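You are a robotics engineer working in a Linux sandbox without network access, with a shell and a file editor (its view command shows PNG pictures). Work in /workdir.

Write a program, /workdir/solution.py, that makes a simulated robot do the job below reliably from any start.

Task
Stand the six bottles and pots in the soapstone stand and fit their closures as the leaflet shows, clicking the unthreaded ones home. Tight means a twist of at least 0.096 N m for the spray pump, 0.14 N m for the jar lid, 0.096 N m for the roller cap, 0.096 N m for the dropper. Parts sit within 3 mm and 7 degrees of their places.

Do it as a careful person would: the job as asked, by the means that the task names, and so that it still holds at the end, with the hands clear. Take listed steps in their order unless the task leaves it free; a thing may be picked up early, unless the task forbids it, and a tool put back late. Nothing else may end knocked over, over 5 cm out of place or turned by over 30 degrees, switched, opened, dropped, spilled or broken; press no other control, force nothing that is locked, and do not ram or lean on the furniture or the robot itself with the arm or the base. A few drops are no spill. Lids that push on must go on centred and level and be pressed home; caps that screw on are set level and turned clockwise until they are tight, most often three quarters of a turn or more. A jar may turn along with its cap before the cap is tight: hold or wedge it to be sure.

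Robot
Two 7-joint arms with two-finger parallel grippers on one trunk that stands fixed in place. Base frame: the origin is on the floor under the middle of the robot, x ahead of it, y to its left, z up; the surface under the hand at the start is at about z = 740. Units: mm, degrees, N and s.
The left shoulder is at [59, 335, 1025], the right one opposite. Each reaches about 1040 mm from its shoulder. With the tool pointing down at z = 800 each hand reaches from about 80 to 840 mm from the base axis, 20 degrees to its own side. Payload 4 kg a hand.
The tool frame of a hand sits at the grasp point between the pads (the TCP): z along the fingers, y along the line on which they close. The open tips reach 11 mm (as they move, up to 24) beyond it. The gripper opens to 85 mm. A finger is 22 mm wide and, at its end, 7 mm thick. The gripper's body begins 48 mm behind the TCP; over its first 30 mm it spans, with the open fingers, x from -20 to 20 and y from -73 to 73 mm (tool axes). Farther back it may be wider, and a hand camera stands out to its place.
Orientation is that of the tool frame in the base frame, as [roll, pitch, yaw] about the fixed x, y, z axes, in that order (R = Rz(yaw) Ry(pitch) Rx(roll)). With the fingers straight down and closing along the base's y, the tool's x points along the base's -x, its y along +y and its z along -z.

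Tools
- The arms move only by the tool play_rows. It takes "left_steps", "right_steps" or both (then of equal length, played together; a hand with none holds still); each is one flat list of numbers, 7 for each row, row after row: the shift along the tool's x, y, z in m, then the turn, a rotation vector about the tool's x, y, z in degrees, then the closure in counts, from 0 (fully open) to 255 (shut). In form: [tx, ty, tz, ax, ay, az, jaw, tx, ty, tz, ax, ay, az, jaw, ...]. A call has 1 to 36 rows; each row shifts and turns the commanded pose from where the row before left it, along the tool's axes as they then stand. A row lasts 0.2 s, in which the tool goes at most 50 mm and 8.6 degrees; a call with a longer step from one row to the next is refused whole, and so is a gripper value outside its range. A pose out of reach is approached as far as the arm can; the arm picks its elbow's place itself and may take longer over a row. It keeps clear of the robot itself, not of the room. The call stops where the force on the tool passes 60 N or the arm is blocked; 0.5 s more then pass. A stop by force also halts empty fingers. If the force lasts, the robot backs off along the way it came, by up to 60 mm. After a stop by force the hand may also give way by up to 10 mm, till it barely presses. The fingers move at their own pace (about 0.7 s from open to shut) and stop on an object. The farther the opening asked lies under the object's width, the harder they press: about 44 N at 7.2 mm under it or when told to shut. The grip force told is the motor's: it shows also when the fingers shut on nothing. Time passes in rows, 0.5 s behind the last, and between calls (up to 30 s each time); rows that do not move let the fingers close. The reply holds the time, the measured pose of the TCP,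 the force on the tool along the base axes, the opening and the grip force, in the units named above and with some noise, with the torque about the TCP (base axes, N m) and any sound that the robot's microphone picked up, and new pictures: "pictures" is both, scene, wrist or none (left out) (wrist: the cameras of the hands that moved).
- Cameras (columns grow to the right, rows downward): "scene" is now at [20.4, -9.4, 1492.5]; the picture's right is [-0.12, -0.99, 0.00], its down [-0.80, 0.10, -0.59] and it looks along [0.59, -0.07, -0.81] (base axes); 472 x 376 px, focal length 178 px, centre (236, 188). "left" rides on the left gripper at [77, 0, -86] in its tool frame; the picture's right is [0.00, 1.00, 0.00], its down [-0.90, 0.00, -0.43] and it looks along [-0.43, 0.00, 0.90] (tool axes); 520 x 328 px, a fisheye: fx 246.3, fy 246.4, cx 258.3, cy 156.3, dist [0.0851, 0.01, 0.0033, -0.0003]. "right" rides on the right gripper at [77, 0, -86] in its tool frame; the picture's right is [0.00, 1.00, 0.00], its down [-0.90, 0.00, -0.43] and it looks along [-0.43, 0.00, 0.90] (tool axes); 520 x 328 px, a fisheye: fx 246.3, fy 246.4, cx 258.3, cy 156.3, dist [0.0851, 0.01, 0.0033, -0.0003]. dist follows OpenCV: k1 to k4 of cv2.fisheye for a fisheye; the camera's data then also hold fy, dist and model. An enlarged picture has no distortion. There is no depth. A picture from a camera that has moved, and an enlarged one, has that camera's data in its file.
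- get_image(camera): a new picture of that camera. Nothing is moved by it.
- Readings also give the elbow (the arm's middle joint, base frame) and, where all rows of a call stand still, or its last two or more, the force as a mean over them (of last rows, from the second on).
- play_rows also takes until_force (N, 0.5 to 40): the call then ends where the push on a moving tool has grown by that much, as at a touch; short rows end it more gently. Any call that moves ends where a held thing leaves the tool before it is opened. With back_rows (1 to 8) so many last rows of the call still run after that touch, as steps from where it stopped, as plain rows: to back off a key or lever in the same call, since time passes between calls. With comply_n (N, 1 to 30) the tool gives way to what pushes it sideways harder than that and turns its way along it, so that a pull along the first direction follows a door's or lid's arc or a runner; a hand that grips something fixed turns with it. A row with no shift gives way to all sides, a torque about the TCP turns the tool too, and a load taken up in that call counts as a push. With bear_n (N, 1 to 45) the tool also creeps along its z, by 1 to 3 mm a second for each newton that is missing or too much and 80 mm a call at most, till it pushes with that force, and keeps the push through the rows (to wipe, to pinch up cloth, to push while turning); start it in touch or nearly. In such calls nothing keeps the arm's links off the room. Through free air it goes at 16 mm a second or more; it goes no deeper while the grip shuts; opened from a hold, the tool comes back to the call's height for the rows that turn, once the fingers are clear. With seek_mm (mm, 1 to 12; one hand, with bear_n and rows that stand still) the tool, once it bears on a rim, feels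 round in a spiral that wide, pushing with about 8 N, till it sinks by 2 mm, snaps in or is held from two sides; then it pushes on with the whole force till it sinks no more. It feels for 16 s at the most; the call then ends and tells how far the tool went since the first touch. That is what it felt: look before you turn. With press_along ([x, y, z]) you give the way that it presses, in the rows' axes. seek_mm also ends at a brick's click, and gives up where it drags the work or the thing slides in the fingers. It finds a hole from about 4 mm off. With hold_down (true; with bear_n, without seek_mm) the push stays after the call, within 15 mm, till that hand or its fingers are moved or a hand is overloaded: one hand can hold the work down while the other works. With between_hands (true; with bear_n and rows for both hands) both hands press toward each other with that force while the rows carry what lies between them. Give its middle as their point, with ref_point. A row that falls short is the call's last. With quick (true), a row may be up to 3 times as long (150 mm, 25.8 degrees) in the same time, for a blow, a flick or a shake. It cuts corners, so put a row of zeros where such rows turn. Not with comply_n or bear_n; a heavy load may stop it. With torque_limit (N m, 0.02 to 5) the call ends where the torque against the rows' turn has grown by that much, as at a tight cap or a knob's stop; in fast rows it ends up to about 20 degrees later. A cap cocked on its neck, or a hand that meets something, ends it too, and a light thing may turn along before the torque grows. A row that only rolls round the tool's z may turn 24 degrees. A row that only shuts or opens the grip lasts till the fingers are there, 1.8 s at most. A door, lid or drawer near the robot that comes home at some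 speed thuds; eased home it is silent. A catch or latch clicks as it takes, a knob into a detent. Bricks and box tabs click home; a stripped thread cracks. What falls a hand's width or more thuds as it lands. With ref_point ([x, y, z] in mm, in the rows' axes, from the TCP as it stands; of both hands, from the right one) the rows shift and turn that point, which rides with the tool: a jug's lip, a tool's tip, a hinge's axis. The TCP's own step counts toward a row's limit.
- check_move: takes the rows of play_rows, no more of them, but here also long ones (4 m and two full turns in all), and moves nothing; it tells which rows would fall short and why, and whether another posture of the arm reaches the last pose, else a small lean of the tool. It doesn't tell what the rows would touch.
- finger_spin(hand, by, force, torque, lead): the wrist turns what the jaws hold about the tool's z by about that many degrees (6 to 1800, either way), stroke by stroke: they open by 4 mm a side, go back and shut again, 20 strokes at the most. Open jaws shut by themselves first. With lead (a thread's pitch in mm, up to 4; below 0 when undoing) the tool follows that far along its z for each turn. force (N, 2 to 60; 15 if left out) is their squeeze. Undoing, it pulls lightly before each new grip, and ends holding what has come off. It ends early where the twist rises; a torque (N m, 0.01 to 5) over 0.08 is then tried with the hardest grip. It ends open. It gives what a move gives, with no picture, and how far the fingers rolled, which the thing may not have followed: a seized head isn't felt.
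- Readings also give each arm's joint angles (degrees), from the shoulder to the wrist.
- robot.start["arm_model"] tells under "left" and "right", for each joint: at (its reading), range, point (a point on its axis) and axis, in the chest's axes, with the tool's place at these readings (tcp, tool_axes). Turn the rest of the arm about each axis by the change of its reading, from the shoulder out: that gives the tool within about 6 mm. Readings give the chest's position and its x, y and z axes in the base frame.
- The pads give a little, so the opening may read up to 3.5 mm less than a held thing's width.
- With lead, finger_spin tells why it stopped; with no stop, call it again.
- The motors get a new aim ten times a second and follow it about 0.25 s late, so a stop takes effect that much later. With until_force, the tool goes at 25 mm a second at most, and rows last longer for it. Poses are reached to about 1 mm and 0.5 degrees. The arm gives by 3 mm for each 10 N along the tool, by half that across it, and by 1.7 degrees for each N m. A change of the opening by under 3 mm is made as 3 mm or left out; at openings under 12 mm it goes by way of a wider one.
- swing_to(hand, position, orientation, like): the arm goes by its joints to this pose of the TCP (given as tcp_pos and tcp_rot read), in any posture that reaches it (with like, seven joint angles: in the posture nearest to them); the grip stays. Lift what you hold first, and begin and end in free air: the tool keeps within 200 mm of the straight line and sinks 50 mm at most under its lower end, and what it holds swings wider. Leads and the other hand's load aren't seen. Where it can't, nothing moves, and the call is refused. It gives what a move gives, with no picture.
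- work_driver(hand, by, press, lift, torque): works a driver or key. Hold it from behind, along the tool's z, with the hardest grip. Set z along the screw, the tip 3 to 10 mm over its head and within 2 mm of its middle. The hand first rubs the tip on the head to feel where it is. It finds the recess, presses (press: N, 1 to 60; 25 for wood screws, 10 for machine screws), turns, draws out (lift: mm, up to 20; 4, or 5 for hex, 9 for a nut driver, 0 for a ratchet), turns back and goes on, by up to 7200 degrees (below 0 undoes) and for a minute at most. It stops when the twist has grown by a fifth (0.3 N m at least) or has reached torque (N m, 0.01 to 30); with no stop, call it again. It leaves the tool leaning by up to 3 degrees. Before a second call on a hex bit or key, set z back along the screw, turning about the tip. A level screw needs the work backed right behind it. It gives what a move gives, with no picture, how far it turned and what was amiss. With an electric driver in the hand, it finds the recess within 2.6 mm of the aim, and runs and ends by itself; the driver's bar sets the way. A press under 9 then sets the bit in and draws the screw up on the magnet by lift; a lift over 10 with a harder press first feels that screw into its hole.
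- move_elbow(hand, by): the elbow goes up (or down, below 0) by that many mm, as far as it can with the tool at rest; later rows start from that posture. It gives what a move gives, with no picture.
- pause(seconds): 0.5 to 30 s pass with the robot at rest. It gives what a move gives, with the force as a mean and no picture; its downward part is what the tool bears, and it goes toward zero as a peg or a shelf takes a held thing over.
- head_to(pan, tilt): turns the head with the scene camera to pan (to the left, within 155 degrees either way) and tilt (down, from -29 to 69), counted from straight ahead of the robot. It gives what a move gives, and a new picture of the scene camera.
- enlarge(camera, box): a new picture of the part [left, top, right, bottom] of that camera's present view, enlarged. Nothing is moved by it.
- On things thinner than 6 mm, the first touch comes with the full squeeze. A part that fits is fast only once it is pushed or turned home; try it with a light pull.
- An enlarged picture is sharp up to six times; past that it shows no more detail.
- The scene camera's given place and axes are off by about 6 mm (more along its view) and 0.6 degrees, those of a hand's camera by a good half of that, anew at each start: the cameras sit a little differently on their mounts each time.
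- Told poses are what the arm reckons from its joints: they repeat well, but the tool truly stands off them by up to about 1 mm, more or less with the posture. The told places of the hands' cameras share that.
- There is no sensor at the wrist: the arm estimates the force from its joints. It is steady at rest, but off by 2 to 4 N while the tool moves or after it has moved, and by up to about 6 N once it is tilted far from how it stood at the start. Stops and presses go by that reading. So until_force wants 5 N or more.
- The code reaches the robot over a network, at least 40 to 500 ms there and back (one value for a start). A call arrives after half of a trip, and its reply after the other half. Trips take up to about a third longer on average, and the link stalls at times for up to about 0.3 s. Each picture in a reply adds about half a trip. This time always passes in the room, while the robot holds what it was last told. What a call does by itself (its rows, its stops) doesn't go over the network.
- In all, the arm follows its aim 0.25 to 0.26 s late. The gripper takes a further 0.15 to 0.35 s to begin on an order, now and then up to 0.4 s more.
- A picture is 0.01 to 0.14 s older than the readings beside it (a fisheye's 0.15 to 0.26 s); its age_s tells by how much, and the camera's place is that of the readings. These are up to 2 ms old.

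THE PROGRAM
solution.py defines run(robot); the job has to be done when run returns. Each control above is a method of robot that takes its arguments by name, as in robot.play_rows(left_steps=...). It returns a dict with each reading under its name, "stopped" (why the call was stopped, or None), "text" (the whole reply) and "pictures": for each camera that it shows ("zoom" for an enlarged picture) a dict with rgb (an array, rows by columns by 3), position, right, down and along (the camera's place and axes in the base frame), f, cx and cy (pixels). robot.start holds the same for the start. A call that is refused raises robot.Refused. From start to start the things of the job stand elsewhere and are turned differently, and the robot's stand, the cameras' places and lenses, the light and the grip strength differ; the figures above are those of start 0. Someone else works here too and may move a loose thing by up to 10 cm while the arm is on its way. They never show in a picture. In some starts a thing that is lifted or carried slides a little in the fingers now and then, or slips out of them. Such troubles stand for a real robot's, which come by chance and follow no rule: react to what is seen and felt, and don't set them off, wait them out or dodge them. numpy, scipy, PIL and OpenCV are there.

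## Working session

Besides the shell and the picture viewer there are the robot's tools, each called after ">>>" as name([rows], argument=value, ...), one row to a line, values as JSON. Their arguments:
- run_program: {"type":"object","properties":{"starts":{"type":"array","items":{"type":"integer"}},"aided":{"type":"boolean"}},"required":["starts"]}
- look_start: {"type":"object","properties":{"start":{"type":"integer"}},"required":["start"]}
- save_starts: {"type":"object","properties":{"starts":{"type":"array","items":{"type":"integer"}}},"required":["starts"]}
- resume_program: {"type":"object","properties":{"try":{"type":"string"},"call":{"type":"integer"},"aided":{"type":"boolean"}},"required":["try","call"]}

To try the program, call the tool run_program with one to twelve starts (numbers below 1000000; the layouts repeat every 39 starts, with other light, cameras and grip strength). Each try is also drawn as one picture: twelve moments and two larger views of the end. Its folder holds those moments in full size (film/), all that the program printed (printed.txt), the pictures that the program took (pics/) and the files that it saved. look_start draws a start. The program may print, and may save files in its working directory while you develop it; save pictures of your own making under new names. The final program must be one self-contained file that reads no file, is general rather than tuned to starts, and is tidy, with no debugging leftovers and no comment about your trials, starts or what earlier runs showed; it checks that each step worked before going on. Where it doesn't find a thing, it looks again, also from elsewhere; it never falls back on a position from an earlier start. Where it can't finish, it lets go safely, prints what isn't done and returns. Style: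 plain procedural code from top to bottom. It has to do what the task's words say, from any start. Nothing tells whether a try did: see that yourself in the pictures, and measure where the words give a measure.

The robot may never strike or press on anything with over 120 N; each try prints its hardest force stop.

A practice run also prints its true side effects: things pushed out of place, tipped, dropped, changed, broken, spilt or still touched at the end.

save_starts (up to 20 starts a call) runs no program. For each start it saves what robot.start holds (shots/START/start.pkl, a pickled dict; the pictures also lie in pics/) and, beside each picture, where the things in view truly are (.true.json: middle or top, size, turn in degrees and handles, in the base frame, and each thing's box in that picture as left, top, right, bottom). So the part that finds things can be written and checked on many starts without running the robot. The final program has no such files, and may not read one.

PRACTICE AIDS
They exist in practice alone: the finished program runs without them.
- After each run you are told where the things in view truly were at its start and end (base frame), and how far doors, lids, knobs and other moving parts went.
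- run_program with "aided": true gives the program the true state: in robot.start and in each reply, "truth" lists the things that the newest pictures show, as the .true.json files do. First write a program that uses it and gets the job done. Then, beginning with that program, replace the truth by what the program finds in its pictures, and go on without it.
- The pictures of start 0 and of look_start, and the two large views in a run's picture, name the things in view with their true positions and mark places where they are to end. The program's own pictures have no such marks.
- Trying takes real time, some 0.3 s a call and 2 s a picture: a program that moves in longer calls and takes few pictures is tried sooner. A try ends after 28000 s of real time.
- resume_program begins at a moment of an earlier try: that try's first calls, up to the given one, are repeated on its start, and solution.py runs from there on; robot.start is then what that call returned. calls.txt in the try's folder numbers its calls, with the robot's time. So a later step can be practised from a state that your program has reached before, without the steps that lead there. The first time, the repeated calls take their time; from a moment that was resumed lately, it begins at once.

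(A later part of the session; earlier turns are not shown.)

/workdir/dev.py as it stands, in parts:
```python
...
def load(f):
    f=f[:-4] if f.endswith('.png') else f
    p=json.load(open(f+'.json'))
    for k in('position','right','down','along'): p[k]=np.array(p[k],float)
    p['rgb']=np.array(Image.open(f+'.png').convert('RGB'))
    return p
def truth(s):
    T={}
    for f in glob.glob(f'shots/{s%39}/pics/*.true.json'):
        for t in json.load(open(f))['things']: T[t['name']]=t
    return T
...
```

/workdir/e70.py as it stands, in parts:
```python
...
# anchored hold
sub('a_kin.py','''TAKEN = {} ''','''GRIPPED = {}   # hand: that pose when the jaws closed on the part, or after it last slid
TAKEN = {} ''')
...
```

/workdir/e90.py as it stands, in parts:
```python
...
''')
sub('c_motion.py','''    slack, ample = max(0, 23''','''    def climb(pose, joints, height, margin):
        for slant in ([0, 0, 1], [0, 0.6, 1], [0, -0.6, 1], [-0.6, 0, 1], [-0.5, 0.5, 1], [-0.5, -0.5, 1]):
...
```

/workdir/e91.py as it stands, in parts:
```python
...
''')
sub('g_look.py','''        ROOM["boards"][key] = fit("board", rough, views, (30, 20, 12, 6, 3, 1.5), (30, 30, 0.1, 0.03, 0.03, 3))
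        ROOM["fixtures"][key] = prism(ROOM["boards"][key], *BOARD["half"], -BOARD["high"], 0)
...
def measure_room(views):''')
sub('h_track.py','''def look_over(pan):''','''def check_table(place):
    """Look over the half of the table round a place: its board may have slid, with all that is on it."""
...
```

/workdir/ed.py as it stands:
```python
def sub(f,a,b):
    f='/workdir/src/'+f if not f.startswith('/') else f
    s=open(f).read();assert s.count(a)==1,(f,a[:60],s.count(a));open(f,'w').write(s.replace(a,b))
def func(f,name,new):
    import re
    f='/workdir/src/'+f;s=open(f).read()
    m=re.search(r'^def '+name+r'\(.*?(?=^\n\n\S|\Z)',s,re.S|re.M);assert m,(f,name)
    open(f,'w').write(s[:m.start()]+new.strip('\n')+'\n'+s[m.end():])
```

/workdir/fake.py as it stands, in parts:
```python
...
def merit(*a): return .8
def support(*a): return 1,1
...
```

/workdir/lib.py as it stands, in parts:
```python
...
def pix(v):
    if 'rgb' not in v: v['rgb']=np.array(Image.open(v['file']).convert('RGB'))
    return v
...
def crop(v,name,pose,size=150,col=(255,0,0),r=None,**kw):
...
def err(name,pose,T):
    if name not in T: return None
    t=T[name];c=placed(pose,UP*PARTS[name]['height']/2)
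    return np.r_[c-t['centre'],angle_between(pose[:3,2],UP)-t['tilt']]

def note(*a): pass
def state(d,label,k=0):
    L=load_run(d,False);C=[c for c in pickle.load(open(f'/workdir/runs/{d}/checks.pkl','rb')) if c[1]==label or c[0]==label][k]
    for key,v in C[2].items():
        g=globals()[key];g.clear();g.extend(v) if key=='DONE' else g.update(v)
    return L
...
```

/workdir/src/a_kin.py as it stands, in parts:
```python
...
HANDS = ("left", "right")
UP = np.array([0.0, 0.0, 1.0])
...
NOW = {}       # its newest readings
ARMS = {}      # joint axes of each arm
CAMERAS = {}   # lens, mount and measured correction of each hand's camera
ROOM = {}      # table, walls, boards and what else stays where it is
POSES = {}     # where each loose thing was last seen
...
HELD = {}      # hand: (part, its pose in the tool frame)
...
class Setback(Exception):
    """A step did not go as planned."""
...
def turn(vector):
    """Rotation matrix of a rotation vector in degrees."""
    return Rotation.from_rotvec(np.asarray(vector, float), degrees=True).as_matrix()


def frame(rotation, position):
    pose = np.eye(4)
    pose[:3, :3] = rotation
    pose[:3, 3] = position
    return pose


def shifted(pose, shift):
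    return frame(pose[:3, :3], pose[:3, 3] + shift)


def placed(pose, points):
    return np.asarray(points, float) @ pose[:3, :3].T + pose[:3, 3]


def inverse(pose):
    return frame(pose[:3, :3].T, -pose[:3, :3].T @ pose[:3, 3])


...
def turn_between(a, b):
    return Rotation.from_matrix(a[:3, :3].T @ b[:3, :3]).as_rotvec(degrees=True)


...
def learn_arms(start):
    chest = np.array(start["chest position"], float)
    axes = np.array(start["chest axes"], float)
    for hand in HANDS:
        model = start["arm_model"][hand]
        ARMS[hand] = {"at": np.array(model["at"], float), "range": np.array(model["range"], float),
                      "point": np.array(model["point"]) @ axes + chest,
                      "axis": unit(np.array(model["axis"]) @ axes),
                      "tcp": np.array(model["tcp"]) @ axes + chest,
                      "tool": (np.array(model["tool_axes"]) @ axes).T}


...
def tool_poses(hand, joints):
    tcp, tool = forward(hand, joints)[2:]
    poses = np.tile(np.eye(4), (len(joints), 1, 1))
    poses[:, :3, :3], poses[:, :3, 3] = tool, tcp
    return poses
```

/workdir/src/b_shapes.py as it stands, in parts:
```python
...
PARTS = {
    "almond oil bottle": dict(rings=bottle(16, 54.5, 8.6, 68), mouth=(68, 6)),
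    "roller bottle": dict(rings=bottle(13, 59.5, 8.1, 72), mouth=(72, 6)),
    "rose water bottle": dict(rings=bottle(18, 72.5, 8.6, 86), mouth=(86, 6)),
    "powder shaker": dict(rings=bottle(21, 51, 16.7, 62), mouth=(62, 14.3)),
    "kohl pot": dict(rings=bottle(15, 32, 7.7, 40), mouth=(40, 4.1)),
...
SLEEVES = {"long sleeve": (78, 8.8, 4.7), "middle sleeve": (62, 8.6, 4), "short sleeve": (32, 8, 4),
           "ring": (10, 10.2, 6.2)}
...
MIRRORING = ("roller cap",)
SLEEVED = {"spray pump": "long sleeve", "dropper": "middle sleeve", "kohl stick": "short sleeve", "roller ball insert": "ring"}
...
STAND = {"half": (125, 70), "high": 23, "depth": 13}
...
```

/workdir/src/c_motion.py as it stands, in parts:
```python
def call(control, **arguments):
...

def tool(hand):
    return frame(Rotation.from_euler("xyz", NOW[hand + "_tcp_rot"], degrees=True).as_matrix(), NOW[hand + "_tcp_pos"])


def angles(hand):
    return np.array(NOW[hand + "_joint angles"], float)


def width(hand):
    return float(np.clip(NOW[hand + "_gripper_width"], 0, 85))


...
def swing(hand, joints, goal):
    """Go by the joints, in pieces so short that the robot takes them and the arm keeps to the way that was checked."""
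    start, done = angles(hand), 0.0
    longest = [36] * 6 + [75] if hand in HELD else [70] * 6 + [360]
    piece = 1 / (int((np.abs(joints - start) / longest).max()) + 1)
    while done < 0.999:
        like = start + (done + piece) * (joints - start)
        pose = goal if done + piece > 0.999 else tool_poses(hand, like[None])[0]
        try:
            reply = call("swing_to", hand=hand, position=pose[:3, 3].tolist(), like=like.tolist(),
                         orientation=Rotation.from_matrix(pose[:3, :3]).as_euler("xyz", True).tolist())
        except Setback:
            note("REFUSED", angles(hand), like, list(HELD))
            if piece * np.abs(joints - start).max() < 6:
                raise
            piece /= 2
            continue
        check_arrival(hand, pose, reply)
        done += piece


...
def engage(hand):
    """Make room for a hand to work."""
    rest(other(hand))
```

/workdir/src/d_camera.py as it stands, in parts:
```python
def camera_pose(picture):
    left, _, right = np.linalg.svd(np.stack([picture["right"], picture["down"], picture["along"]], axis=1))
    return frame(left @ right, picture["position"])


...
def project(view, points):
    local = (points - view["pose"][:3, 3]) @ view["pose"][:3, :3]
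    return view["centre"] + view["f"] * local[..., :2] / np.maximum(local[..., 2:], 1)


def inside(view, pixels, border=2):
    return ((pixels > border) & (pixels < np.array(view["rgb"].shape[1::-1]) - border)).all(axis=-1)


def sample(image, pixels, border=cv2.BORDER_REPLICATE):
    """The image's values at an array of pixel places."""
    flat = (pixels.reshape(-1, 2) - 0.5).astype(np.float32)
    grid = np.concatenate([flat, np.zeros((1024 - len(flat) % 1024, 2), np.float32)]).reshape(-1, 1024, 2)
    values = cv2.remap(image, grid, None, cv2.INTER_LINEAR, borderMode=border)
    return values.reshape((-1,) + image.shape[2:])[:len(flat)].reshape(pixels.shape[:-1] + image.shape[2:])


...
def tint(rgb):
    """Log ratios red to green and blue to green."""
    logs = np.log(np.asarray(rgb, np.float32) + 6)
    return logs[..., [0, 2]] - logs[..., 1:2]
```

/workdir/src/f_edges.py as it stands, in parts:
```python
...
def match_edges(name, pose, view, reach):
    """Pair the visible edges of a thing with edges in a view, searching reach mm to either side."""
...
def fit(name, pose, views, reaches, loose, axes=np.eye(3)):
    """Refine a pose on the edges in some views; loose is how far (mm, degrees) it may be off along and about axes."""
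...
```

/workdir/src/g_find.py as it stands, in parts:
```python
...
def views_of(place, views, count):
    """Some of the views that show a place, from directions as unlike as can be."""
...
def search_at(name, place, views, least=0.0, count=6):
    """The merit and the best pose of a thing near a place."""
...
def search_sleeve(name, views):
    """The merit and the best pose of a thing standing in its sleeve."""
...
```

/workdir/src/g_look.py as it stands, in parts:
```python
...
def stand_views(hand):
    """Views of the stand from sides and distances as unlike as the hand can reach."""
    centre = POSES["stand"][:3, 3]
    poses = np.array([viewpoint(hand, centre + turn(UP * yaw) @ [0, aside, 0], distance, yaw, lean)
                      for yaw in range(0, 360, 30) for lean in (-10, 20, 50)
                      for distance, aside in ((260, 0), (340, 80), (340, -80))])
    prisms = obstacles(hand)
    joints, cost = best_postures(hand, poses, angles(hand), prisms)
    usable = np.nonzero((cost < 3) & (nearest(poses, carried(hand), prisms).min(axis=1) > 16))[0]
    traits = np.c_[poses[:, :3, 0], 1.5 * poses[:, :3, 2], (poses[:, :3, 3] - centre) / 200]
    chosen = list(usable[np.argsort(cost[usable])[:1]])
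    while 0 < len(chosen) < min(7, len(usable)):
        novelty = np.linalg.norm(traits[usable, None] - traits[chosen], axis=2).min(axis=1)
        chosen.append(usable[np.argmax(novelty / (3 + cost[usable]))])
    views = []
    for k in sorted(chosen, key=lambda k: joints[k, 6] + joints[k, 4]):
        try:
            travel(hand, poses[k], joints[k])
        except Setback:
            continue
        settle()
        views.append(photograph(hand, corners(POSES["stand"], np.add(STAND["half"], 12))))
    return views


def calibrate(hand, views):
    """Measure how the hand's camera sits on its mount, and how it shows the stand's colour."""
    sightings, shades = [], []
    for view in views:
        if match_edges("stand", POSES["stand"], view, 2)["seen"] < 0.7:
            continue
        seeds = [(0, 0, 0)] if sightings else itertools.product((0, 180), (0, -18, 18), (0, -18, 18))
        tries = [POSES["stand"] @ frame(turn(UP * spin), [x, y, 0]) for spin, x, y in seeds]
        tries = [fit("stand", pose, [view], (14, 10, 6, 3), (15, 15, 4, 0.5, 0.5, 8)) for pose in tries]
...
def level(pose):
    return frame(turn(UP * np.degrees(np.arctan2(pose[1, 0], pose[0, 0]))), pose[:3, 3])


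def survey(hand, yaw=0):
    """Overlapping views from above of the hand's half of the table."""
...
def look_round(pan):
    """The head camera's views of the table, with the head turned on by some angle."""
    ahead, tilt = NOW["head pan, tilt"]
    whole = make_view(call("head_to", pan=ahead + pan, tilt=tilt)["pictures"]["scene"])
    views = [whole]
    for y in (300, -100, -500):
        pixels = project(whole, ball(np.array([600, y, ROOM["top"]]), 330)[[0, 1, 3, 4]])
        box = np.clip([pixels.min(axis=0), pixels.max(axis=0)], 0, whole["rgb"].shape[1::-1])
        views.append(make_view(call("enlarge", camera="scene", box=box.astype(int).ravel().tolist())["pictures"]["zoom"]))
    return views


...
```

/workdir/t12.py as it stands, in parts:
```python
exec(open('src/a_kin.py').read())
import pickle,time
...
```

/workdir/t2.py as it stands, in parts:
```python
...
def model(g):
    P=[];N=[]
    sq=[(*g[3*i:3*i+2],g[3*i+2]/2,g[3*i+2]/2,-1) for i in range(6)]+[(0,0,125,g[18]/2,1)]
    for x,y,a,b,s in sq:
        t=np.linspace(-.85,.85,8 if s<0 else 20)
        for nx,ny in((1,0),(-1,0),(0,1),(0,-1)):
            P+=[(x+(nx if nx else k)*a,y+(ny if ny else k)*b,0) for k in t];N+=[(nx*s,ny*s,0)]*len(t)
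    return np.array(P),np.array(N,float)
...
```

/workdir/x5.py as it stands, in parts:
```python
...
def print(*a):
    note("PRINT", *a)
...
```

```bash
cd /workdir && head -8 runs/027_start92/notes.txt | cut -c1-200; sed -n 185,347p src/g_find.py
```

```text
150 209s v66 missing (spray pump)
163 260s v70 inspect spray pump -0.04 <[786.1 -25.9 752.1] t89.8> (-0.04 -0.04)
176 280s v74 inspect spray pump -0.12 <[785.3 -30.7 752.4] t89.9> (-0.17 -0.12)
277 422s v120 inspect spray pump 0.03 <[ 788.8 -192.1  753. ] t90.0> (0.03 -0.07)
289 441s v124 inspect spray pump -0.07 <[ 532.7 -206.4  755.8] t91.3> (-0.07 -0.10)
289 441s v124 CHECKPOINT begin almond oil bottle
301 456s v128 inspect almond oil bottle 0.61 <[ 555.3 -475.3  749. ] t0.1> (0.61 0.61)
301 456s v128 label almond oil bottle [0.   0.1  0.69 0.  ]
        score, pose = max((score, pose), (merit(name, flat, views) + 0.06, flat), key=lambda pair: pair[0])
    return score, pose


def views_of(place, views, count):
    """Some of the views that show a place, from directions as unlike as can be."""
    place = np.array([*place[:2], ROOM["top"] + 25])
    views = [view for view in views if inside(view, project(view, place), 4)]
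    rays = [unit(view["pose"][:3, 3] - place) for view in views]
    worth = [ray[2] ** 2 * (1 if inside(view, project(view, ball(place, 35))).all() else 0.4)
             for ray, view in zip(rays, views)]
    chosen = []
    while len(chosen) < min(count, len(views)):
        chosen.append(max(range(len(views)), key=lambda k: worth[k] * min(
            [40] + [angle_between(rays[k], rays[other]) for other in chosen])))
    return [views[k] for k in dict.fromkeys(chosen)]


def search_at(name, place, views, least=0.0, count=6):
    """The merit and the best pose of a thing near a place."""
    views = views_of(place, views, 5)
    best = (-1.0, None)
    for score, pose in guesses(name, place, views[:4], count) if views else ():
        if score > least:
            best = max(best, refined(name, pose, views), key=lambda pair: pair[0])
            least = max(least, 0.8 * score)
    return best


def search_sleeve(name, views):
    """The merit and the best pose of a thing standing in its sleeve."""
    sleeve = SLEEVED[name]
    views = views_of(POSES[sleeve][:3, 3], views, 5)
    shoulder = next(ring[0] for ring in PARTS[name]["rings"] if ring[1] > SLEEVES[sleeve][2] + 1)
    pose = fit(name, shifted(POSES[sleeve], UP * (SLEEVES[sleeve][0] - shoulder)), views, (3, 2, 1.2), (2, 2, 3, 2, 2, 2))
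    return merit(name, pose, views), pose


def table_grid(step, height):
    """Points over the whole table at some height."""
    sides = [np.arange(low, high, step) for low, high in zip(ROOM["low"], ROOM["high"])]
    return np.stack(np.meshgrid(*sides, [ROOM["top"] + height], indexing="ij"), axis=-1)[:, :, 0]


def is_over(points, pose, half):
    return (np.abs(placed(inverse(pose), points)[..., :2]) < half).all(axis=-1)


def search_standing(name, views):
    """The merit and the best pose of a mirroring cap that stands, found by the round edge of its top."""
    step, (height, radius, _) = 1.5, PARTS[name]["rings"][-1]
    grid = table_grid(step, height)
    grid[..., 2] += BOARD["high"] * sum(is_over(grid, pose, BOARD["half"]) for pose in ROOM["boards"].values())
    x, y = np.meshgrid(*[np.arange(-10, 11) * step] * 2, indexing="ij")
    ring = np.exp(-(np.hypot(x, y) - radius) ** 2 - 2j * np.arctan2(y, x))
    total, count = np.zeros(grid.shape[:2], complex), np.full(grid.shape[:2], 0.7)
    for view in views:
        shown = inside(view, project(view, grid))
        for box in ndimage.find_objects(shown.astype(int)) if shown.sum() > 2000 else ():
            pixels = project(view, grid[box])
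            along_x, along_y = np.gradient(sample(colours(view), pixels) / 16, axis=(0, 1))
            slope, clear = along_x + 1j * along_y, shown[box] & ~covered(view, name, pixels, 2.5)
            total[box] += clear * (slope ** 2).sum(axis=2) / ((np.abs(slope) ** 2).sum(axis=2) + 12)
            count[box] += clear
    scores = ndimage.convolve(total / count, ring).real
    best = (-1.0, None)
    for _ in range(4):
        top = grid[np.unravel_index(scores.argmax(), scores.shape)]
        scores[np.linalg.norm(grid - top, axis=2) < 2 * radius] = -np.inf
        best = max(best, refined(name, frame(np.eye(3), top - UP * height), views_of(top, views, 5), (2, 1.2)),
                   key=lambda pair: pair[0])
    return best


def colour_votes(names, views, grid):
    """For each thing, the share of the views that show its colour at each point of a grid.

    A pale or grey thing on the stand is told from it by its contrast."""
    points = grid.reshape(-1, 3)
    cells, shades = [], []
    for view in views:
        pixels = project(view, points)
        shown = np.nonzero(inside(view, pixels))[0]
        cells.append(shown[~covered(view, None, pixels[shown], 2.5)])
        shades.append(hues(view, pixels[cells[-1]]))
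    cells, shades = np.concatenate(cells), np.concatenate(shades)
    counts = np.bincount(cells, minlength=len(points)) + 0.5
    unlike = np.where(is_over(points, POSES["stand"], np.add(STAND["half"], 4))[cells],
                      np.clip((shades[:, 3] - 0.02) / 0.04, 0, 1) * np.clip(np.hypot(*shades[:, :2].T) / 0.07, 0, 1), 1)
    return {name: (np.bincount(cells, likeness(name, shades) * unlike ** (np.hypot(*COLOURS[name][:2]) < 0.15), len(points))
                   / counts).reshape(grid.shape[:2]) for name in names}


def colour_spots(names, views):
    """For each thing, the places on the table where the views agree on its colour."""
    step = 3
    grid = table_grid(step, 19)
    behind, aside, _ = placed(inverse(ROOM["leaflet"]), grid).transpose(2, 0, 1)
    free = (behind < 0) | (np.abs(aside) > LEAFLET["half"] + 0.6 * behind)
    grid[is_over(grid, POSES["stand"], STAND["half"]), 2] += 12
    in_pocket = sum(is_over(grid, home(name), PARTS[name]["radius"] + 8) for name in POCKETS if name not in DONE)
    on_board = sum(is_over(grid, pose, np.subtract(BOARD["half"], 16)) for pose in ROOM["boards"].values())
    on_towel = prism_distance(grid.reshape(-1, 3), towel_rounds()).min(axis=0, initial=99).reshape(free.shape) < 0
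    spots = {}
    for name, votes in colour_votes(names, views, grid).items():
        votes *= free * np.where(on_towel, 0.3, 1)
        votes *= on_board if name in SLEEVES else np.where(in_pocket, 0.2, 1)
        shape = PARTS[name]
        found = []
        for size in {shape["radius"], max(shape["radius"], 0.5 * shape["height"] * shape["square"])}:
            near, wide = (ndimage.gaussian_filter(votes, 0.55 * size / step * k) for k in (1, 3))
            peak = near - 0.7 * wide
            tops = (peak == ndimage.maximum_filter(peak, 5)) & (peak > max(0.02, 0.2 * peak.max()))
            found += zip(peak[tops] / max(peak.max(), 1e-6), grid[tops, :2])
        spots[name] = []
        for _, place in sorted(found, key=lambda pair: -pair[0]):
            if all(np.linalg.norm(place - earlier) > 7 for earlier in spots[name]):
                spots[name].append(place)
    return spots


def find_towel(views):
    """Note the crumpled towel as a heap of upright rounds."""
    step = 3
    grid = table_grid(step, 22)
    patches = blobs(ndimage.gaussian_filter(colour_votes(["towel"], views, grid)["towel"], 1) > 0.35, 1000)
    if patches:
        left = ndimage.binary_fill_holes(ndimage.binary_closing(patches[0], iterations=5) | patches[0])
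        depth = step * ndimage.distance_transform_edt(left)
        for name in TOWEL["rounds"]:
            cell = np.unravel_index((depth * (left + 0.001)).argmax(), depth.shape)
            radius = depth[cell] + 3
            ROOM["fixtures"][name] = prism(frame(np.eye(3), [*grid[cell][:2], ROOM["top"]]), radius, radius,
                                           -TOWEL["high"], TOWEL["high"], radius)
            left &= np.linalg.norm(grid - grid[cell], axis=2) > radius


def overlap(name, pose):
    """How deep a thing at a pose would be inside the others."""
    rows = [row for thing, at in POSES.items() if thing not in (name, "stand") for row in part_prisms(thing, at)]
    shape = PARTS[name]
    points = placed(pose, np.r_[shape["skin"][::3], np.linspace(0, shape["height"], 12)[:, None] * UP])
    return -prism_distance(points, np.array(rows)).min() if rows else -1.0


def search(names, views):
    """Look for things in views and note those found, the plainest first; returns the places left in doubt."""
    for enough, tries in ((0.42, 3), (0.3, 6), (0.18, 10)):
        found = []
        for name, places in colour_spots([name for name in names if name not in POSES], views).items():
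            least = 0.45
            if SLEEVED.get(name) in POSES:
                found.append((*search_sleeve(name, views), name, True))
            if name in MIRRORING and tries > 3:
                found.append((*search_standing(name, views), name, False))
            for place in places[:tries]:
                found.append((*search_at(name, place, views, least), name, False))
                least = max(least, found[-1][0] + 0.15)
        found.sort(key=lambda entry: -entry[0] * PARTS[entry[2]]["radius"] ** 0.3)
        for score, pose, name, sleeved in found:
            if score > enough and name not in POSES and (sleeved or overlap(name, pose) < 3.5):
                POSES[name] = pose
    return [(name, pose) for score, pose, name, _ in found if name not in POSES and score > 0 and overlap(name, pose) < 6]
```

```bash
cd /workdir && cat > t100.py <<'E'
exec(open('lib.py').read())
d='027_start92'
L=state(d,'begin almond oil bottle');V=[pix(v) for v in L['views'][:66] if v['tag']=='survey' and v['hand']]
for v in V: v['pose']=v['told']@CAMERAS[v['hand']]['fix']
print(SLEEVES,SLEEVED,{k:POSES[k][:3,3] for k in SLEEVES if k in POSES})
n='spray pump';print(PARTS[n]['rings'])
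W=views_of(np.array([717,205.]),V,5)
p=frame(np.eye(3),[717,205,753]);p=fit(n,p,W,(3,2,1.2),(2,2,3,2,2,2));print(p[:3,3],merit(n,p,W))
print(search_sleeve(n,V))
s=SLEEVED[n]
Image.fromarray(np.vstack([np.hstack([crop(v,n,p,260,None) for v in W]),np.hstack([crop(v,s,POSES[s],260) for v in views_of(POSES[s][:3,3],V,5)])])).save('/tmp/a.png')
for s in SLEEVES: print(s,merit(s,POSES[s],views_of(POSES[s][:3,3],V,5)), search_at(s,np.array([717,205.]),V))
E
python3 t100.py
```

```text
{'long sleeve': (78, 8.8, 4.7), 'middle sleeve': (62, 8.6, 4), 'short sleeve': (32, 8, 4), 'ring': (10, 10.2, 6.2)} {'spray pump': 'long sleeve', 'dropper': 'middle sleeve', 'kohl stick': 'short sleeve', 'roller ball insert': 'ring'} {'long sleeve': array([717.22, 205.1 , 750.23]), 'middle sleeve': array([ 713.6 , -481.38,  749.48]), 'short sleeve': array([ 713.44, -396.37,  749.14]), 'ring': array([516.97, 193.33, 749.8 ])}
[[ 0.   1.5  1.5]
 [54.   1.5  1.5]
 [59.   4.3  4.3]
 [62.   4.3  4.3]
 [62.  13.  13. ]
 [77.3 13.  13. ]
 [79.5 11.  11. ]
 [79.5 10.  10. ]
 [85.  10.  10. ]
 [86.   9.   9. ]
 [86.   2.   2. ]
 [94.   2.   2. ]]
[717.63 204.39 753.43] 0.7923130769277374
(np.float64(-0.14563105990040615), array([[  1.  ,  -0.  ,   0.01, 716.44],
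       [  0.  ,   1.  ,  -0.  , 204.97],
       [ -0.01,   0.  ,   1.  , 763.6 ],
       [  0.  ,   0.  ,   0.  ,   1.  ]]))
long sleeve 0.13836555475429618 (np.float64(0.19604607095892182), array([[  1.  ,  -0.  ,  -0.  , 717.21],
       [  0.  ,   1.  ,  -0.  , 205.11],
       [  0.  ,   0.  ,   1.  , 750.22],
       [  0.  ,   0.  ,   0.  ,   1.  ]]))
middle sleeve 0.814881080713027 (np.float64(0.2866581961087903), array([[  1.  ,   0.  ,  -0.  , 717.31],
       [ -0.  ,   1.  ,  -0.  , 204.58],
       [  0.  ,   0.  ,   1.  , 750.79],
       [  0.  ,   0.  ,   0.  ,   1.  ]]))
short sleeve 0.7559272360335082 (np.float64(0.06), array([[  1.  ,  -0.  ,  -0.  , 717.69],
       [  0.  ,   1.  ,  -0.  , 204.5 ],
       [  0.  ,   0.  ,   1.  , 750.13],
       [  0.  ,   0.  ,   0.  ,   1.  ]]))
ring 0.618077149260286 (np.float64(-0.005713891305805406), array([[  1.  ,  -0.  ,  -0.  , 718.25],
       [  0.  ,   1.  ,  -0.  , 206.03],
       [  0.  ,   0.  ,   1.  , 752.1 ],
       [  0.  ,   0.  ,   0.  ,   1.  ]]))
```

View /tmp/a.png

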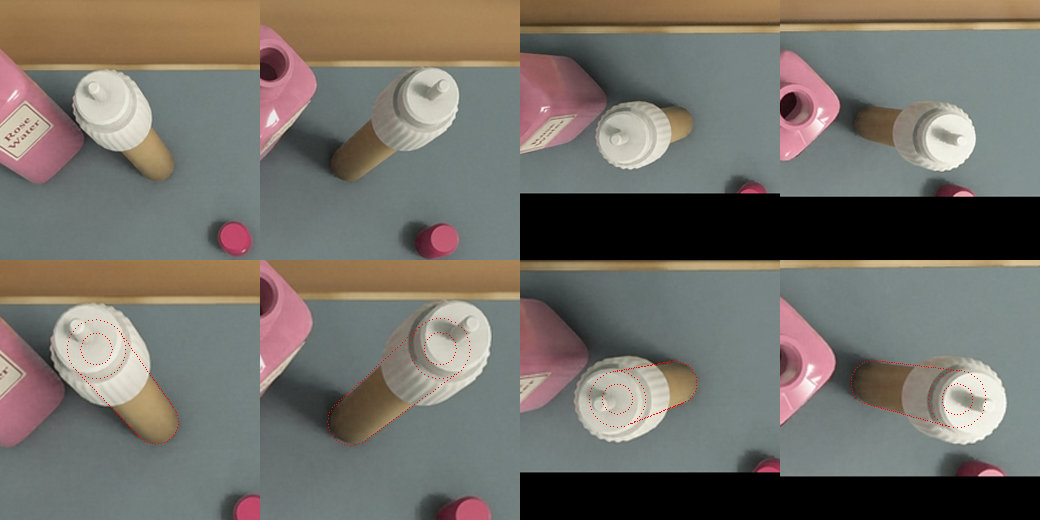

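```bash
cd /workdir && cat dev.py | head -30; python3 - <<'E'
exec(open('lib.py').read())
for s in range(39):
    T=truth(s)
    print(s,[(n[:7],T[n]['centre'][2],T[n]['tilt']) for n in ('spray pump','dropper','kohl stopper','roller ball insert') if n in T and (T[n]['tilt']<60 or T[n]['tilt']>130)], T['rose water bottle']['centre'] if T['rose water bottle']['tilt']>20 and T['rose water bottle']['centre'][0]>780 else '')
E
sed -n 1,80p src/b_shapes.py
```

```text
import numpy as np, json, cv2, glob, pickle
from PIL import Image
def load(f):
    f=f[:-4] if f.endswith('.png') else f
    p=json.load(open(f+'.json'))
    for k in('position','right','down','along'): p[k]=np.array(p[k],float)
    p['rgb']=np.array(Image.open(f+'.png').convert('RGB'))
    return p
def truth(s):
    T={}
    for f in glob.glob(f'shots/{s%39}/pics/*.true.json'):
        for t in json.load(open(f))['things']: T[t['name']]=t
    return T
def ray(p,u,v):
    x,y=(u-p['cx'])/p['f'],(v-p['cy'])/p['f']
    if 'dist' in p:
        x,y=cv2.fisheye.undistortPoints(np.array([[[x,y]]]),np.eye(3),np.array(p['dist']))[0,0]
    return x*p['right']+y*p['down']+p['along']
def onz(p,u,v,z):
    d=ray(p,u,v); return p['position']+d*(z-p['position'][2])/d[2]
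def proj(p,P):
    P=np.asarray(P,float)-p['position']; z=P@p['along']
    return np.stack([p['cx']+p['f']*(P@p['right'])/z,p['cy']+p['f']*(P@p['down'])/z],-1)
def ortho(p,origin,ex,ey,xr,yr,s=4,grid=10,lab=2,col=(255,255,0),gam=1.0):
    X,Y=np.meshgrid(np.arange(xr[0],xr[1],1/s),np.arange(yr[0],yr[1],1/s))
    uv=proj(p,np.array(origin)+X[...,None]*ex+Y[...,None]*ey)-0.5
    o=cv2.remap(p['rgb'],uv[...,0].astype('f'),uv[...,1].astype('f'),cv2.INTER_CUBIC)
    o=(255*(o/255.)**gam).astype('u1')
    if grid:
      for x in range(-300,300,grid):
0 [] [810.0, 201.0, 758.0]
1 [] [819.0, 130.0, 760.0]
2 [] 
3 [] 
4 [] [816.0, 201.0, 758.0]
5 [] 
6 [] [864.0, 270.0, 758.0]
7 [] [827.0, 275.0, 758.0]
8 [] 
9 [] 
10 [] 
11 [] 
12 [] 
13 [] 
14 [('spray p', 800.0, 0)] 
15 [] 
16 [] 
17 [] 
18 [] 
19 [] 
20 [] 
21 [] 
22 [] 
23 [] 
24 [] 
25 [] [821.0, 276.0, 758.0]
26 [] 
27 [] 
28 [] 
29 [] 
30 [] 
31 [] 
32 [] 
33 [] 
34 [] [804.0, 190.0, 758.0]
35 [] 
36 [] 
37 [] 
38 [] [878.0, 160.0, 761.0]


def bottle(half, shoulder, neck, height):
    """Outline of a square bottle as rings (height, half width, corner radius)."""
    corner = 0.48 * half
    return [(0, half - 2, corner - 1), (2, half, corner), (shoulder - 4.5, half, corner),
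            (shoulder - 1.3, half - 1.4, corner), (shoulder, neck, neck), (height, neck, neck)]


def lathed(*profile):
    """Outline of a round thing from (height, radius) pairs."""
    return [(z, r, r) for z, r in profile]


PARTS = {
    "almond oil bottle": dict(rings=bottle(16, 54.5, 8.6, 68), mouth=(68, 6)),
    "roller bottle": dict(rings=bottle(13, 59.5, 8.1, 72), mouth=(72, 6)),
    "rose water bottle": dict(rings=bottle(18, 72.5, 8.6, 86), mouth=(86, 6)),
    "powder shaker": dict(rings=bottle(21, 51, 16.7, 62), mouth=(62, 14.3)),
    "kohl pot": dict(rings=bottle(15, 32, 7.7, 40), mouth=(40, 4.1)),
    "cream jar": dict(rings=bottle(24, 23.7, 21.2, 34), mouth=(34, 18)),
    "spray pump": dict(rings=lathed((0, 1.5), (54, 1.5), (59, 4.3), (62, 4.3), (62, 13), (77.3, 13), (79.5, 11),
                                    (79.5, 10), (85, 10), (86, 9), (86, 2), (94, 2))),
    "spray nozzle": dict(rings=lathed((0, 7.5), (12.5, 7.5), (14, 6.2)), mouth=(0, 3)),
    "spray cap": dict(rings=lathed((0, 13), (24, 13), (26, 11.3)), mouth=(0, 11)),
    "roller ball insert": dict(rings=lathed((0, 4.3), (1.5, 5.7), (7, 5.7), (7, 8.5), (9.5, 8.5), (9.5, 7.25),
                                            (16.5, 7.25), (18.3, 5.5), (18.3, 4.2), (20, 3), (21, 0.8))),
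    "roller cap": dict(rings=lathed((0, 11.8), (28.3, 11.8), (30, 10.3)), mouth=(0, 10)),
    "dropper": dict(rings=lathed((0, 1.5), (10, 3.2), (46, 3.2), (46, 12.4), (62, 12.4), (64, 10.5), (64, 8),
                                 (66, 8), (68, 6.3), (82, 7), (88.5, 5), (90, 3))),
    "inner disc": dict(rings=lathed((0, 17), (3, 18), (3, 20.5), (5, 20.5), (5, 5.8), (13, 5.8), (14, 5))),
    "jar lid": dict(rings=lathed((0, 25), (22, 25), (24, 23.3)), mouth=(0, 22.5)),
    "kohl stick": dict(rings=lathed((0, 1.1), (2, 1.5), (20, 1.5), (24, 3.6), (28, 3.6), (28, 7.2), (41, 7.2),
                                    (44.5, 4), (49.5, 5), (55, 0.3))),
    "sifter": dict(rings=lathed((0, 13), (1.5, 14), (6, 14), (6, 17), (13, 17), (14, 16.2))),
    "shaker cap": dict(rings=lathed((0, 21), (20, 21), (22, 19.4)), mouth=(0, 18)),
}
SLEEVES = {"long sleeve": (78, 8.8, 4.7), "middle sleeve": (62, 8.6, 4), "short sleeve": (32, 8, 4),
           "ring": (10, 10.2, 6.2)}
PARTS.update({name: dict(rings=lathed((0, radius), (high, radius)), mouth=(high, bore))
              for name, (high, radius, bore) in SLEEVES.items()})

# A colour is a stretch between two tints, taken against the stand's, and a tolerance.
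WHITE = (0.01, 0.07, 0.06, -0.02, 0.05)
GOLD = (0.08, -0.62, 0.3, -1.0, 0.1)
WOOD = (0.12, -0.2, 0.22, -0.36, 0.06)
COLOURS = {"almond oil bottle": (0.45, -0.3, 0.6, -0.9, 0.08), "roller bottle": (-0.12, 0.45, -0.45, 0.85, 0.15),
           "rose water bottle": (0.4, 0.18, 0.62, 0.28, 0.08), "powder shaker": (0.17, -0.7, 0.4, -1.8, 0.12),
           "kohl pot": (0, 0.1, 0.04, 0.03, 0.12), "cream jar": (0.02, 0.05, 0.07, -0.15, 0.05), "spray pump": WHITE,
           "spray nozzle": (0.85, 0.36, 1.35, 0.65, 0.13), "spray cap": (0.17, 0.13, 0.25, 0.09, 0.05),
           "roller ball insert": WHITE, "roller cap": (-0.08, 0.1, 0.08, -0.02, 0.06), "dropper": (0, 0.1, 0.04, 0.03, 0.12),
           "inner disc": (-0.22, -0.15, -0.36, -0.27, 0.06), "jar lid": GOLD, "kohl stick": GOLD, "sifter": WHITE,
           "shaker cap": (0.42, -0.3, 0.75, -0.9, 0.09), "label": (0.03, -0.08, 0.14, -0.22, 0.07),
           "towel": (0.15, 0.2, 0.8, 0.3, 0.085), **dict.fromkeys(SLEEVES, WOOD)}
LABELLED = ("almond oil bottle", "roller bottle", "rose water bottle", "powder shaker", "kohl pot")
DARK = ("kohl pot", "dropper")
POINTED = ("kohl stick", "roller ball insert")
MIRRORING = ("roller cap",)
SLEEVED = {"spray pump": "long sleeve", "dropper": "middle sleeve", "kohl stick": "short sleeve", "roller ball insert": "ring"}
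POCKETS = {"almond oil bottle": (82, 38), "roller bottle": (0, 38), "rose water bottle": (-82, 38),
           "powder shaker": (82, -30), "kohl pot": (0, -30), "cream jar": (-82, -30)}
# Stretches along its axis by which each part may be gripped.
GRIPS = {"almond oil bottle": [(2, 50), (56, 68)], "roller bottle": [(2, 55), (61, 72)],
         "rose water bottle": [(2, 68), (74, 86)], "powder shaker": [(2, 46), (53, 62)],
         "kohl pot": [(2, 27), (33, 40)], "cream jar": [(2, 19), (25, 34)], "spray pump": [(62, 77)],
         "spray nozzle": [(0, 12.5)], "spray cap": [(0, 24)], "roller ball insert": [(7, 16.5)],
         "roller cap": [(0, 28)], "dropper": [(46, 62)], "inner disc": [(6.3, 13), (1, 5)], "jar lid": [(0, 22)],
         "kohl stick": [(28, 41)], "sifter": [(6, 13)], "shaker cap": [(0, 20)]}
# In the leaflet's order: what each closure goes on, its height on that when home, and its twist in N m if threaded.
SEATS = {"spray pump": ("rose water bottle", 11, 0.096), "spray nozzle": ("spray pump", 87, 0),
         "spray cap": ("spray pump", 79, 0), "roller ball insert": ("roller bottle", 65, 0),
         "roller cap": ("roller bottle", 61, 0.096), "dropper": ("almond oil bottle", 9, 0.096),
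         "inner disc": ("cream jar", 30, 0), "jar lid": ("cream jar", 25, 0.14), "kohl stick": ("kohl pot", 12, 0),
         "sifter": ("powder shaker", 56, 0), "shaker cap": ("powder shaker", 53, 0)}
STAND = {"half": (125, 70), "high": 23, "depth": 13}
BOARD = {"half": (150, 140), "high": 10, "rim": 4}
TOWEL = {"high": 62, "rounds": [f"towel {number}" for number in range(14)]}
LEAFLET = {"half": 210, "high": 310, "lean": 12}
```

```bash
cd /workdir && cp -r src old/src_027 && cat > e92.py <<'E'
exec(open('ed.py').read())
sub('a_kin.py','''                      "tool": (np.array(model["tool_axes"]) @ axes).T}''','''                      "tool": (np.array(model["tool_axes"]) @ axes).T, "zeros": np.zeros(7)}''')
open('src/a_kin.py','a').write('''

def trued(hand, joints):
    """What takes a pose that the arm tells at some joint readings to the true one, its joints' zeros being a little off."""
    told, true = tool_poses(hand, np.array([joints, joints + ARMS[hand]["zeros"]]))
    return true @ inverse(told)
''')
func('c_motion.py','tool','''def tool(hand):
    told = frame(Rotation.from_euler("xyz", NOW[hand + "_tcp_rot"], degrees=True).as_matrix(), NOW[hand + "_tcp_pos"])
    return trued(hand, angles(hand)) @ told
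''')
sub('c_motion.py','''        try:
            reply = call("swing_to", hand=hand, position=pose[:3, 3].tolist(), like=like.tolist(),
                         orientation=Rotation.from_matrix(pose[:3, :3]).as_euler("xyz", True).tolist())''','''        told = inverse(trued(hand, like)) @ pose
        try:
            reply = call("swing_to", hand=hand, position=told[:3, 3].tolist(), like=like.tolist(),
                         orientation=Rotation.from_matrix(told[:3, :3]).as_euler("xyz", True).tolist())''')
func('d_camera.py','make_view','''def true_pose(view):
    """Where a hand's camera stood for a view."""
    return trued(view["hand"], view["joints"]) @ view["told"] @ CAMERAS[view["hand"]]["fix"]


def make_view(picture, hand=None):
    view = {"rgb": picture["rgb"], "f": picture["f"], "centre": np.array([picture["cx"], picture["cy"]]),
            "told": camera_pose(picture), "pose": camera_pose(picture), "hand": hand}
    if hand:
        view.update(joints=angles(hand), tool=tool(hand), opening=width(hand), held=HELD.get(hand))
        view["pose"] = true_pose(view)
    return view
''')
func('g_look.py','calibrate','''def sight_stand(hand, views):
    """The views that show the stand well, each with its pose before the camera; notes how the camera shows its colour."""
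    sightings, shades = [], []
    for view in views:
        if match_edges("stand", POSES["stand"], view, 2)["seen"] < 0.7:
            continue
        seeds = [(0, 0, 0)] if sightings else itertools.product((0, 180), (0, -18, 18), (0, -18, 18))
        tries = [POSES["stand"] @ frame(turn(UP * spin), [x, y, 0]) for spin, x, y in seeds]
        tries = [fit("stand", pose, [view], (14, 10, 6, 3), (15, 15, 4, 0.5, 0.5, 8)) for pose in tries]
        pose = max(tries, key=lambda guess: support("stand", guess, [view])[0])
        pose = fit("stand", pose, [view], (3, 2, 1.5, 1), (10, 10, 10, 2, 2, 2))
        if support("stand", pose, [view])[0] > 0.6:
            POSES["stand"] = level(pose)
            sightings.append((view, inverse(view["pose"]) @ pose))
            pixels = project(view, placed(pose, [[x, y, 0] for x in (-42, -38, 38, 42) for y in range(-50, 60, 5)]))
            shades.append(sample(view["rgb"], pixels[inside(view, pixels)]))
    if len(sightings) < 4:
        raise Setback(f"the {hand} camera does not see the stand well")
    CAMERAS[hand]["white"] = np.median(tint(np.concatenate(shades)), axis=0)
    return sightings


def calibrate(sightings):
    """Find the cameras' seats on their mounts and the joints' zeros with which all sightings agree on the stand's pose."""
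    rough = shifted(POSES["stand"], UP * (ROOM["top"] + STAND["high"] - POSES["stand"][2, 3]))

    def errors_of(values):
        POSES["stand"] = rough @ frame(turn(UP * values[3]), values[:3])
        errors = [values[2:3] / 0.4]
        for hand, own in zip(HANDS, values[4:].reshape(2, 13)):
            CAMERAS[hand]["fix"], ARMS[hand]["zeros"] = frame(turn(own[3:6]), own[:3]), own[6:].copy()
            errors.append(own / [2.5, 2.5, 5, 0.35, 0.35, 0.35, *[0.05] * 7])
        for view, seen in sightings:
            pose = true_pose(view) @ seen
            errors += [(pose - POSES["stand"])[:3, 3] / [0.2, 0.2, 0.3], turn_between(POSES["stand"], pose) / [0.2, 0.2, 0.07]]
        return np.concatenate(errors)

    errors_of(optimize.least_squares(errors_of, np.zeros(30), loss="soft_l1", f_scale=1.5).x)
    note("calibrated", POSES["stand"], *[ARMS[hand]["zeros"] for hand in HANDS])
''')
sub('h_track.py','''    views = []
    for hand in HANDS:
        engage(hand)
        close, wide = stand_views(hand), survey(hand)
        calibrate(hand, close + wide)
        views += wide
''','''    views, sightings = [], []
    for hand in HANDS:
        engage(hand)
        close, wide = stand_views(hand), survey(hand)
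        sightings += sight_stand(hand, close + wide)
        views += wide
    calibrate(sightings)
    for view in views:
        view["pose"] = true_pose(view)
''')
E
python3 e92.py; cat > t101.py <<'E'
exec(open('lib.py').read())
import re
for d in sys.argv[1:]:
    L=state(d,'begin almond oil bottle');old={h:CAMERAS[h]['fix'] for h in HANDS};oldst=POSES['stand']
    out,st,C,A=pickle.load(open(f'/tmp/cal_{d}.pkl','rb'))
    for h in HANDS: ARMS[h]['zeros']=np.zeros(7)
    t=time.time();calibrate([(dict(hand=h,joints=o['joints'],told=o['told']),o['seen']) for h in HANDS for o in out[h]]);t=time.time()-t
    newst=POSES['stand'];T=truth(int(d.split('start')[1]));R=[]
    for l in open(f'runs/{d}/notes.txt'):
        m=re.match(r'\d+ \d+s v(\d+) inspect (.*) (0\.[4-9]\d) <\[(.*)\] t0\.\d>',l)
        if not m or m[2] not in T or m[2] in MIRRORING: continue
        k,n=int(m[1]),m[2];V=[pix(v) for v in L['views'][k-4:k]];POSES.clear();POSES.update(V[0]['poses'])
        if n not in POSES or np.linalg.norm(POSES[n][:2,3]-T[n]['centre'][:2])>5 or POSES[n][2,2]<.9: continue
        row=[]
        for new in (0,1):
            for v in V: v['pose']=true_pose(v) if new else v['told']@old[v['hand']]
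            p=fit(n,POSES[n],V,(4,3,2,1.5,1.2),(8,8,4,1,1,12));row.append(np.r_[merit(n,p,V),err(n,p,T)[:3]])
        R.append(row)
    R=np.array(R)
    print(d[4:],'%.0fs'%t,oldst[:3,3].round(1),newst[:3,3].round(1),T['soapstone stand']['centre'],'merit',R[:,:,0].mean(0).round(3),'rms old',np.sqrt((R[:,0,1:]**2).mean(0)),'new',np.sqrt((R[:,1,1:]**2).mean(0)),'z',R[:,:,3].mean(0),'dq',np.abs([ARMS[h]['zeros'] for h in HANDS]).max(1))
E
./par.sh t101.py $(cd runs; ls -d 026_* 027_*)
```

```text
start42 2s [ 660.5 -112.6  762.4] [ 660.3 -111.4  763. ] [659.0, -111.0, 751.0] merit [0.65 0.68] rms old [0.29 1.16 1.18] new [0.2  0.16 0.45] z [0.67 0.01] dq [0.07 0.1 ]
start43 2s [ 578.8 -100.9  762.6] [ 578.7 -100.7  763. ] [580.0, -101.0, 751.0] merit [0.6  0.62] rms old [0.41 0.5  0.95] new [0.45 0.22 0.52] z [ 0.   -0.12] dq [0.05 0.02]
start49 2s [643.  -65.1 762.5] [643.5 -65.  763. ] [643.0, -63.0, 751.0] merit [0.58 0.61] rms old [0.49 1.45 0.54] new [0.31 0.56 0.56] z [-0.12 -0.35] dq [0.08 0.05]
start59 1s [ 669.4 -109.5  762.6] [ 669.1 -109.5  763. ] [669.0, -109.0, 751.0] merit [0.61 0.64] rms old [0.83 0.32 0.98] new [0.37 0.45 0.51] z [ 0.13 -0.09] dq [0.05 0.04]
start61 2s [514.6 -68.8 762.9] [513.9 -68.8 763.2] [514.0, -68.0, 751.0] merit [0.64 0.66] rms old [1.3  0.48 0.68] new [0.49 0.79 0.53] z [-0.04 -0.05] dq [0.07 0.06]
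start63 2s [571.8  -0.7 761. ] [572.   -1.7 763. ] [572.0, -2.0, 751.0] merit [0.67 0.63] rms old [0.53 0.16 1.63] new [0.18 0.36 0.49] z [-1.19 -0.43] dq [0.06 0.12]
start65 1s [549.6 -90.2 762.9] [549.8 -90.5 763.2] [549.0, -91.0, 751.0] merit [0.59 0.59] rms old [0.56 0.68 0.74] new [0.37 0.65 0.38] z [ 0.17 -0.01] dq [0.05 0.05]
start68 2s [ 566.1 -117.4  763.4] [ 565.9 -117.4  763.4] [567.0, -118.0, 751.0] merit [0.68 0.64] rms old [0.35 0.56 0.62] new [0.23 0.18 0.51] z [0.37 0.18] dq [0.06 0.02]
start70 1s [ 524.1 -114.8  762.8] [ 524.1 -115.5  763. ] [524.0, -114.0, 751.0] merit [0.59 0.6 ] rms old [0.5  0.6  0.85] new [0.35 0.24 0.48] z [ 0.12 -0.16] dq [0.09 0.03]
start74 1s [545.8 -87.6 763. ] [546.  -87.  763.3] [546.0, -89.0, 751.0] merit [0.69 0.7 ] rms old [0.49 0.61 0.58] new [0.26 0.79 0.44] z [0.23 0.15] dq [0.04 0.03]
start76 2s [ 579.2 -117.6  762.9] [ 579.  -117.2  763.2] [579.0, -117.0, 751.0] merit [0.6  0.61] rms old [0.21 0.6  0.75] new [0.29 0.61 0.44] z [ 0.34 -0.01] dq [0.05 0.03]
start77 1s [632.7 -62.4 763.1] [632.  -61.8 763.3] [633.0, -62.0, 751.0] merit [0.62 0.64] rms old [0.57 0.58 1.  ] new [0.3  0.36 0.52] z [ 0.31 -0.  ] dq [0.1  0.04]
start102 1s [571.6  -1.8 763.3] [571.9  -1.6 763.3] [572.0, -2.0, 751.0] merit [0.68 0.67] rms old [0.55 0.17 0.58] new [0.27 0.17 0.47] z [0.36 0.08] dq [0.03 0.04]
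start116 2s [631.9 -61.8 763.1] [631.7 -61.4 763.3] [633.0, -62.0, 751.0] merit [0.57 0.59] rms old [0.58 0.63 0.86] new [0.23 0.72 0.47] z [0.23 0.07] dq [0.1  0.03]
start79 2s [ 587.8 -124.7  762.9] [ 588.1 -124.6  763.2] [589.0, -124.0, 751.0] merit [0.68 0.68] rms old [0.67 0.21 0.97] new [0.29 0.39 0.6 ] z [0.57 0.26] dq [0.07 0.03]
start84 2s [ 649.8 -123.   762.4] [ 650.4 -123.1  763.1] [651.0, -124.0, 751.0] merit [0.63 0.63] rms old [0.61 0.6  0.86] new [0.57 0.61 0.44] z [ 0.18 -0.04] dq [0.05 0.07]
start85 1s [ 575.8 -105.3  762.7] [ 575.6 -106.   763.2] [577.0, -106.0, 751.0] merit [0.61 0.63] rms old [0.72 0.85 0.9 ] new [0.79 0.57 0.5 ] z [-0.13  0.01] dq [0.1  0.05]
start87 1s [557.7 -80.4 763. ] [556.7 -79.6 763.1] [557.0, -79.0, 751.0] merit [0.63 0.64] rms old [0.54 0.56 0.74] new [0.49 0.73 0.46] z [ 0.27 -0.07] dq [0.09 0.07]
start89 1s [ 518.3 -143.3  762.9] [ 518.1 -142.7  763.2] [518.0, -144.0, 751.0] merit [0.62 0.62] rms old [0.49 0.18 0.9 ] new [0.46 0.76 0.54] z [0.37 0.12] dq [0.07 0.05]
start91 1s [ 531.9 -105.1  762.9] [ 531.9 -105.   763. ] [531.0, -105.0, 751.0] merit [0.61 0.62] rms old [0.19 0.65 0.38] new [0.17 0.23 0.39] z [-0.1  -0.05] dq [0.07 0.03]
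start92 2s [ 592.3 -129.1  762.5] [ 592.2 -129.7  763.1] [593.0, -129.0, 751.0] merit [0.66 0.67] rms old [0.43 0.65 0.97] new [0.4  0.32 0.54] z [-0.34 -0.33] dq [0.08 0.04]
start94 2s [ 513.3 -128.5  763.1] [ 513.  -128.6  763.3] [513.0, -128.0, 751.0] merit [0.59 0.62] rms old [0.83 1.36 0.59] new [0.19 0.47 0.33] z [0.29 0.17] dq [0.09 0.02]
start95 1s [ 578.  -102.8  763. ] [ 577.7 -102.1  763.3] [579.0, -103.0, 751.0] merit [0.63 0.63] rms old [0.22 0.44 1.2 ] new [0.67 0.75 0.53] z [0.61 0.32] dq [0.09 0.05]
start96 2s [ 622.  -108.2  763. ] [ 624.2 -108.2  763. ] [626.0, -108.0, 751.0] merit [0.71 0.7 ] rms old [0.2  0.12 0.69] new [0.16 0.48 0.5 ] z [ 0.47 -0.09] dq [0.06 0.34]
```

```bash
cd /workdir && sed 's/(0\\.\[4-9\]\\d)/(0\\.[1-9]\\d)/; s/^        R.append(row)/        R.append(row);print(n,V[0]["hand"],*row)/' t101.py > t102.py && python3 t102.py 027_start96 | cut -c1-150 | head -14
```

```text
almond oil bottle right [ 0.28 -2.76  1.87 -0.57] [ 0.45 -0.3   0.3  -0.8 ]
kohl pot right [ 0.14 -2.42  1.71 -1.64] [-0.15 -4.27  2.59 -1.47]
cream jar left [ 0.74  0.12 -0.07 -0.16] [ 0.72 -0.17 -0.43 -0.69]
spray nozzle left [ 0.71  0.18 -0.09  0.27] [ 0.7  -0.1  -0.42 -0.22]
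spray cap left [ 0.62  0.27 -0.05  0.51] [ 0.61 -0.19 -0.46 -0.12]
inner disc left [ 0.78  0.19 -0.2   1.24] [ 0.77 -0.17 -0.58  0.69]
start96 2s [ 622.  -108.2  763. ] [ 624.2 -108.2  763. ] [626.0, -108.0, 751.0] merit [0.55 0.52] rms old [1.51 1.04 0.9 ] new [1.75 1.13 0.8 ] z [-0.
```

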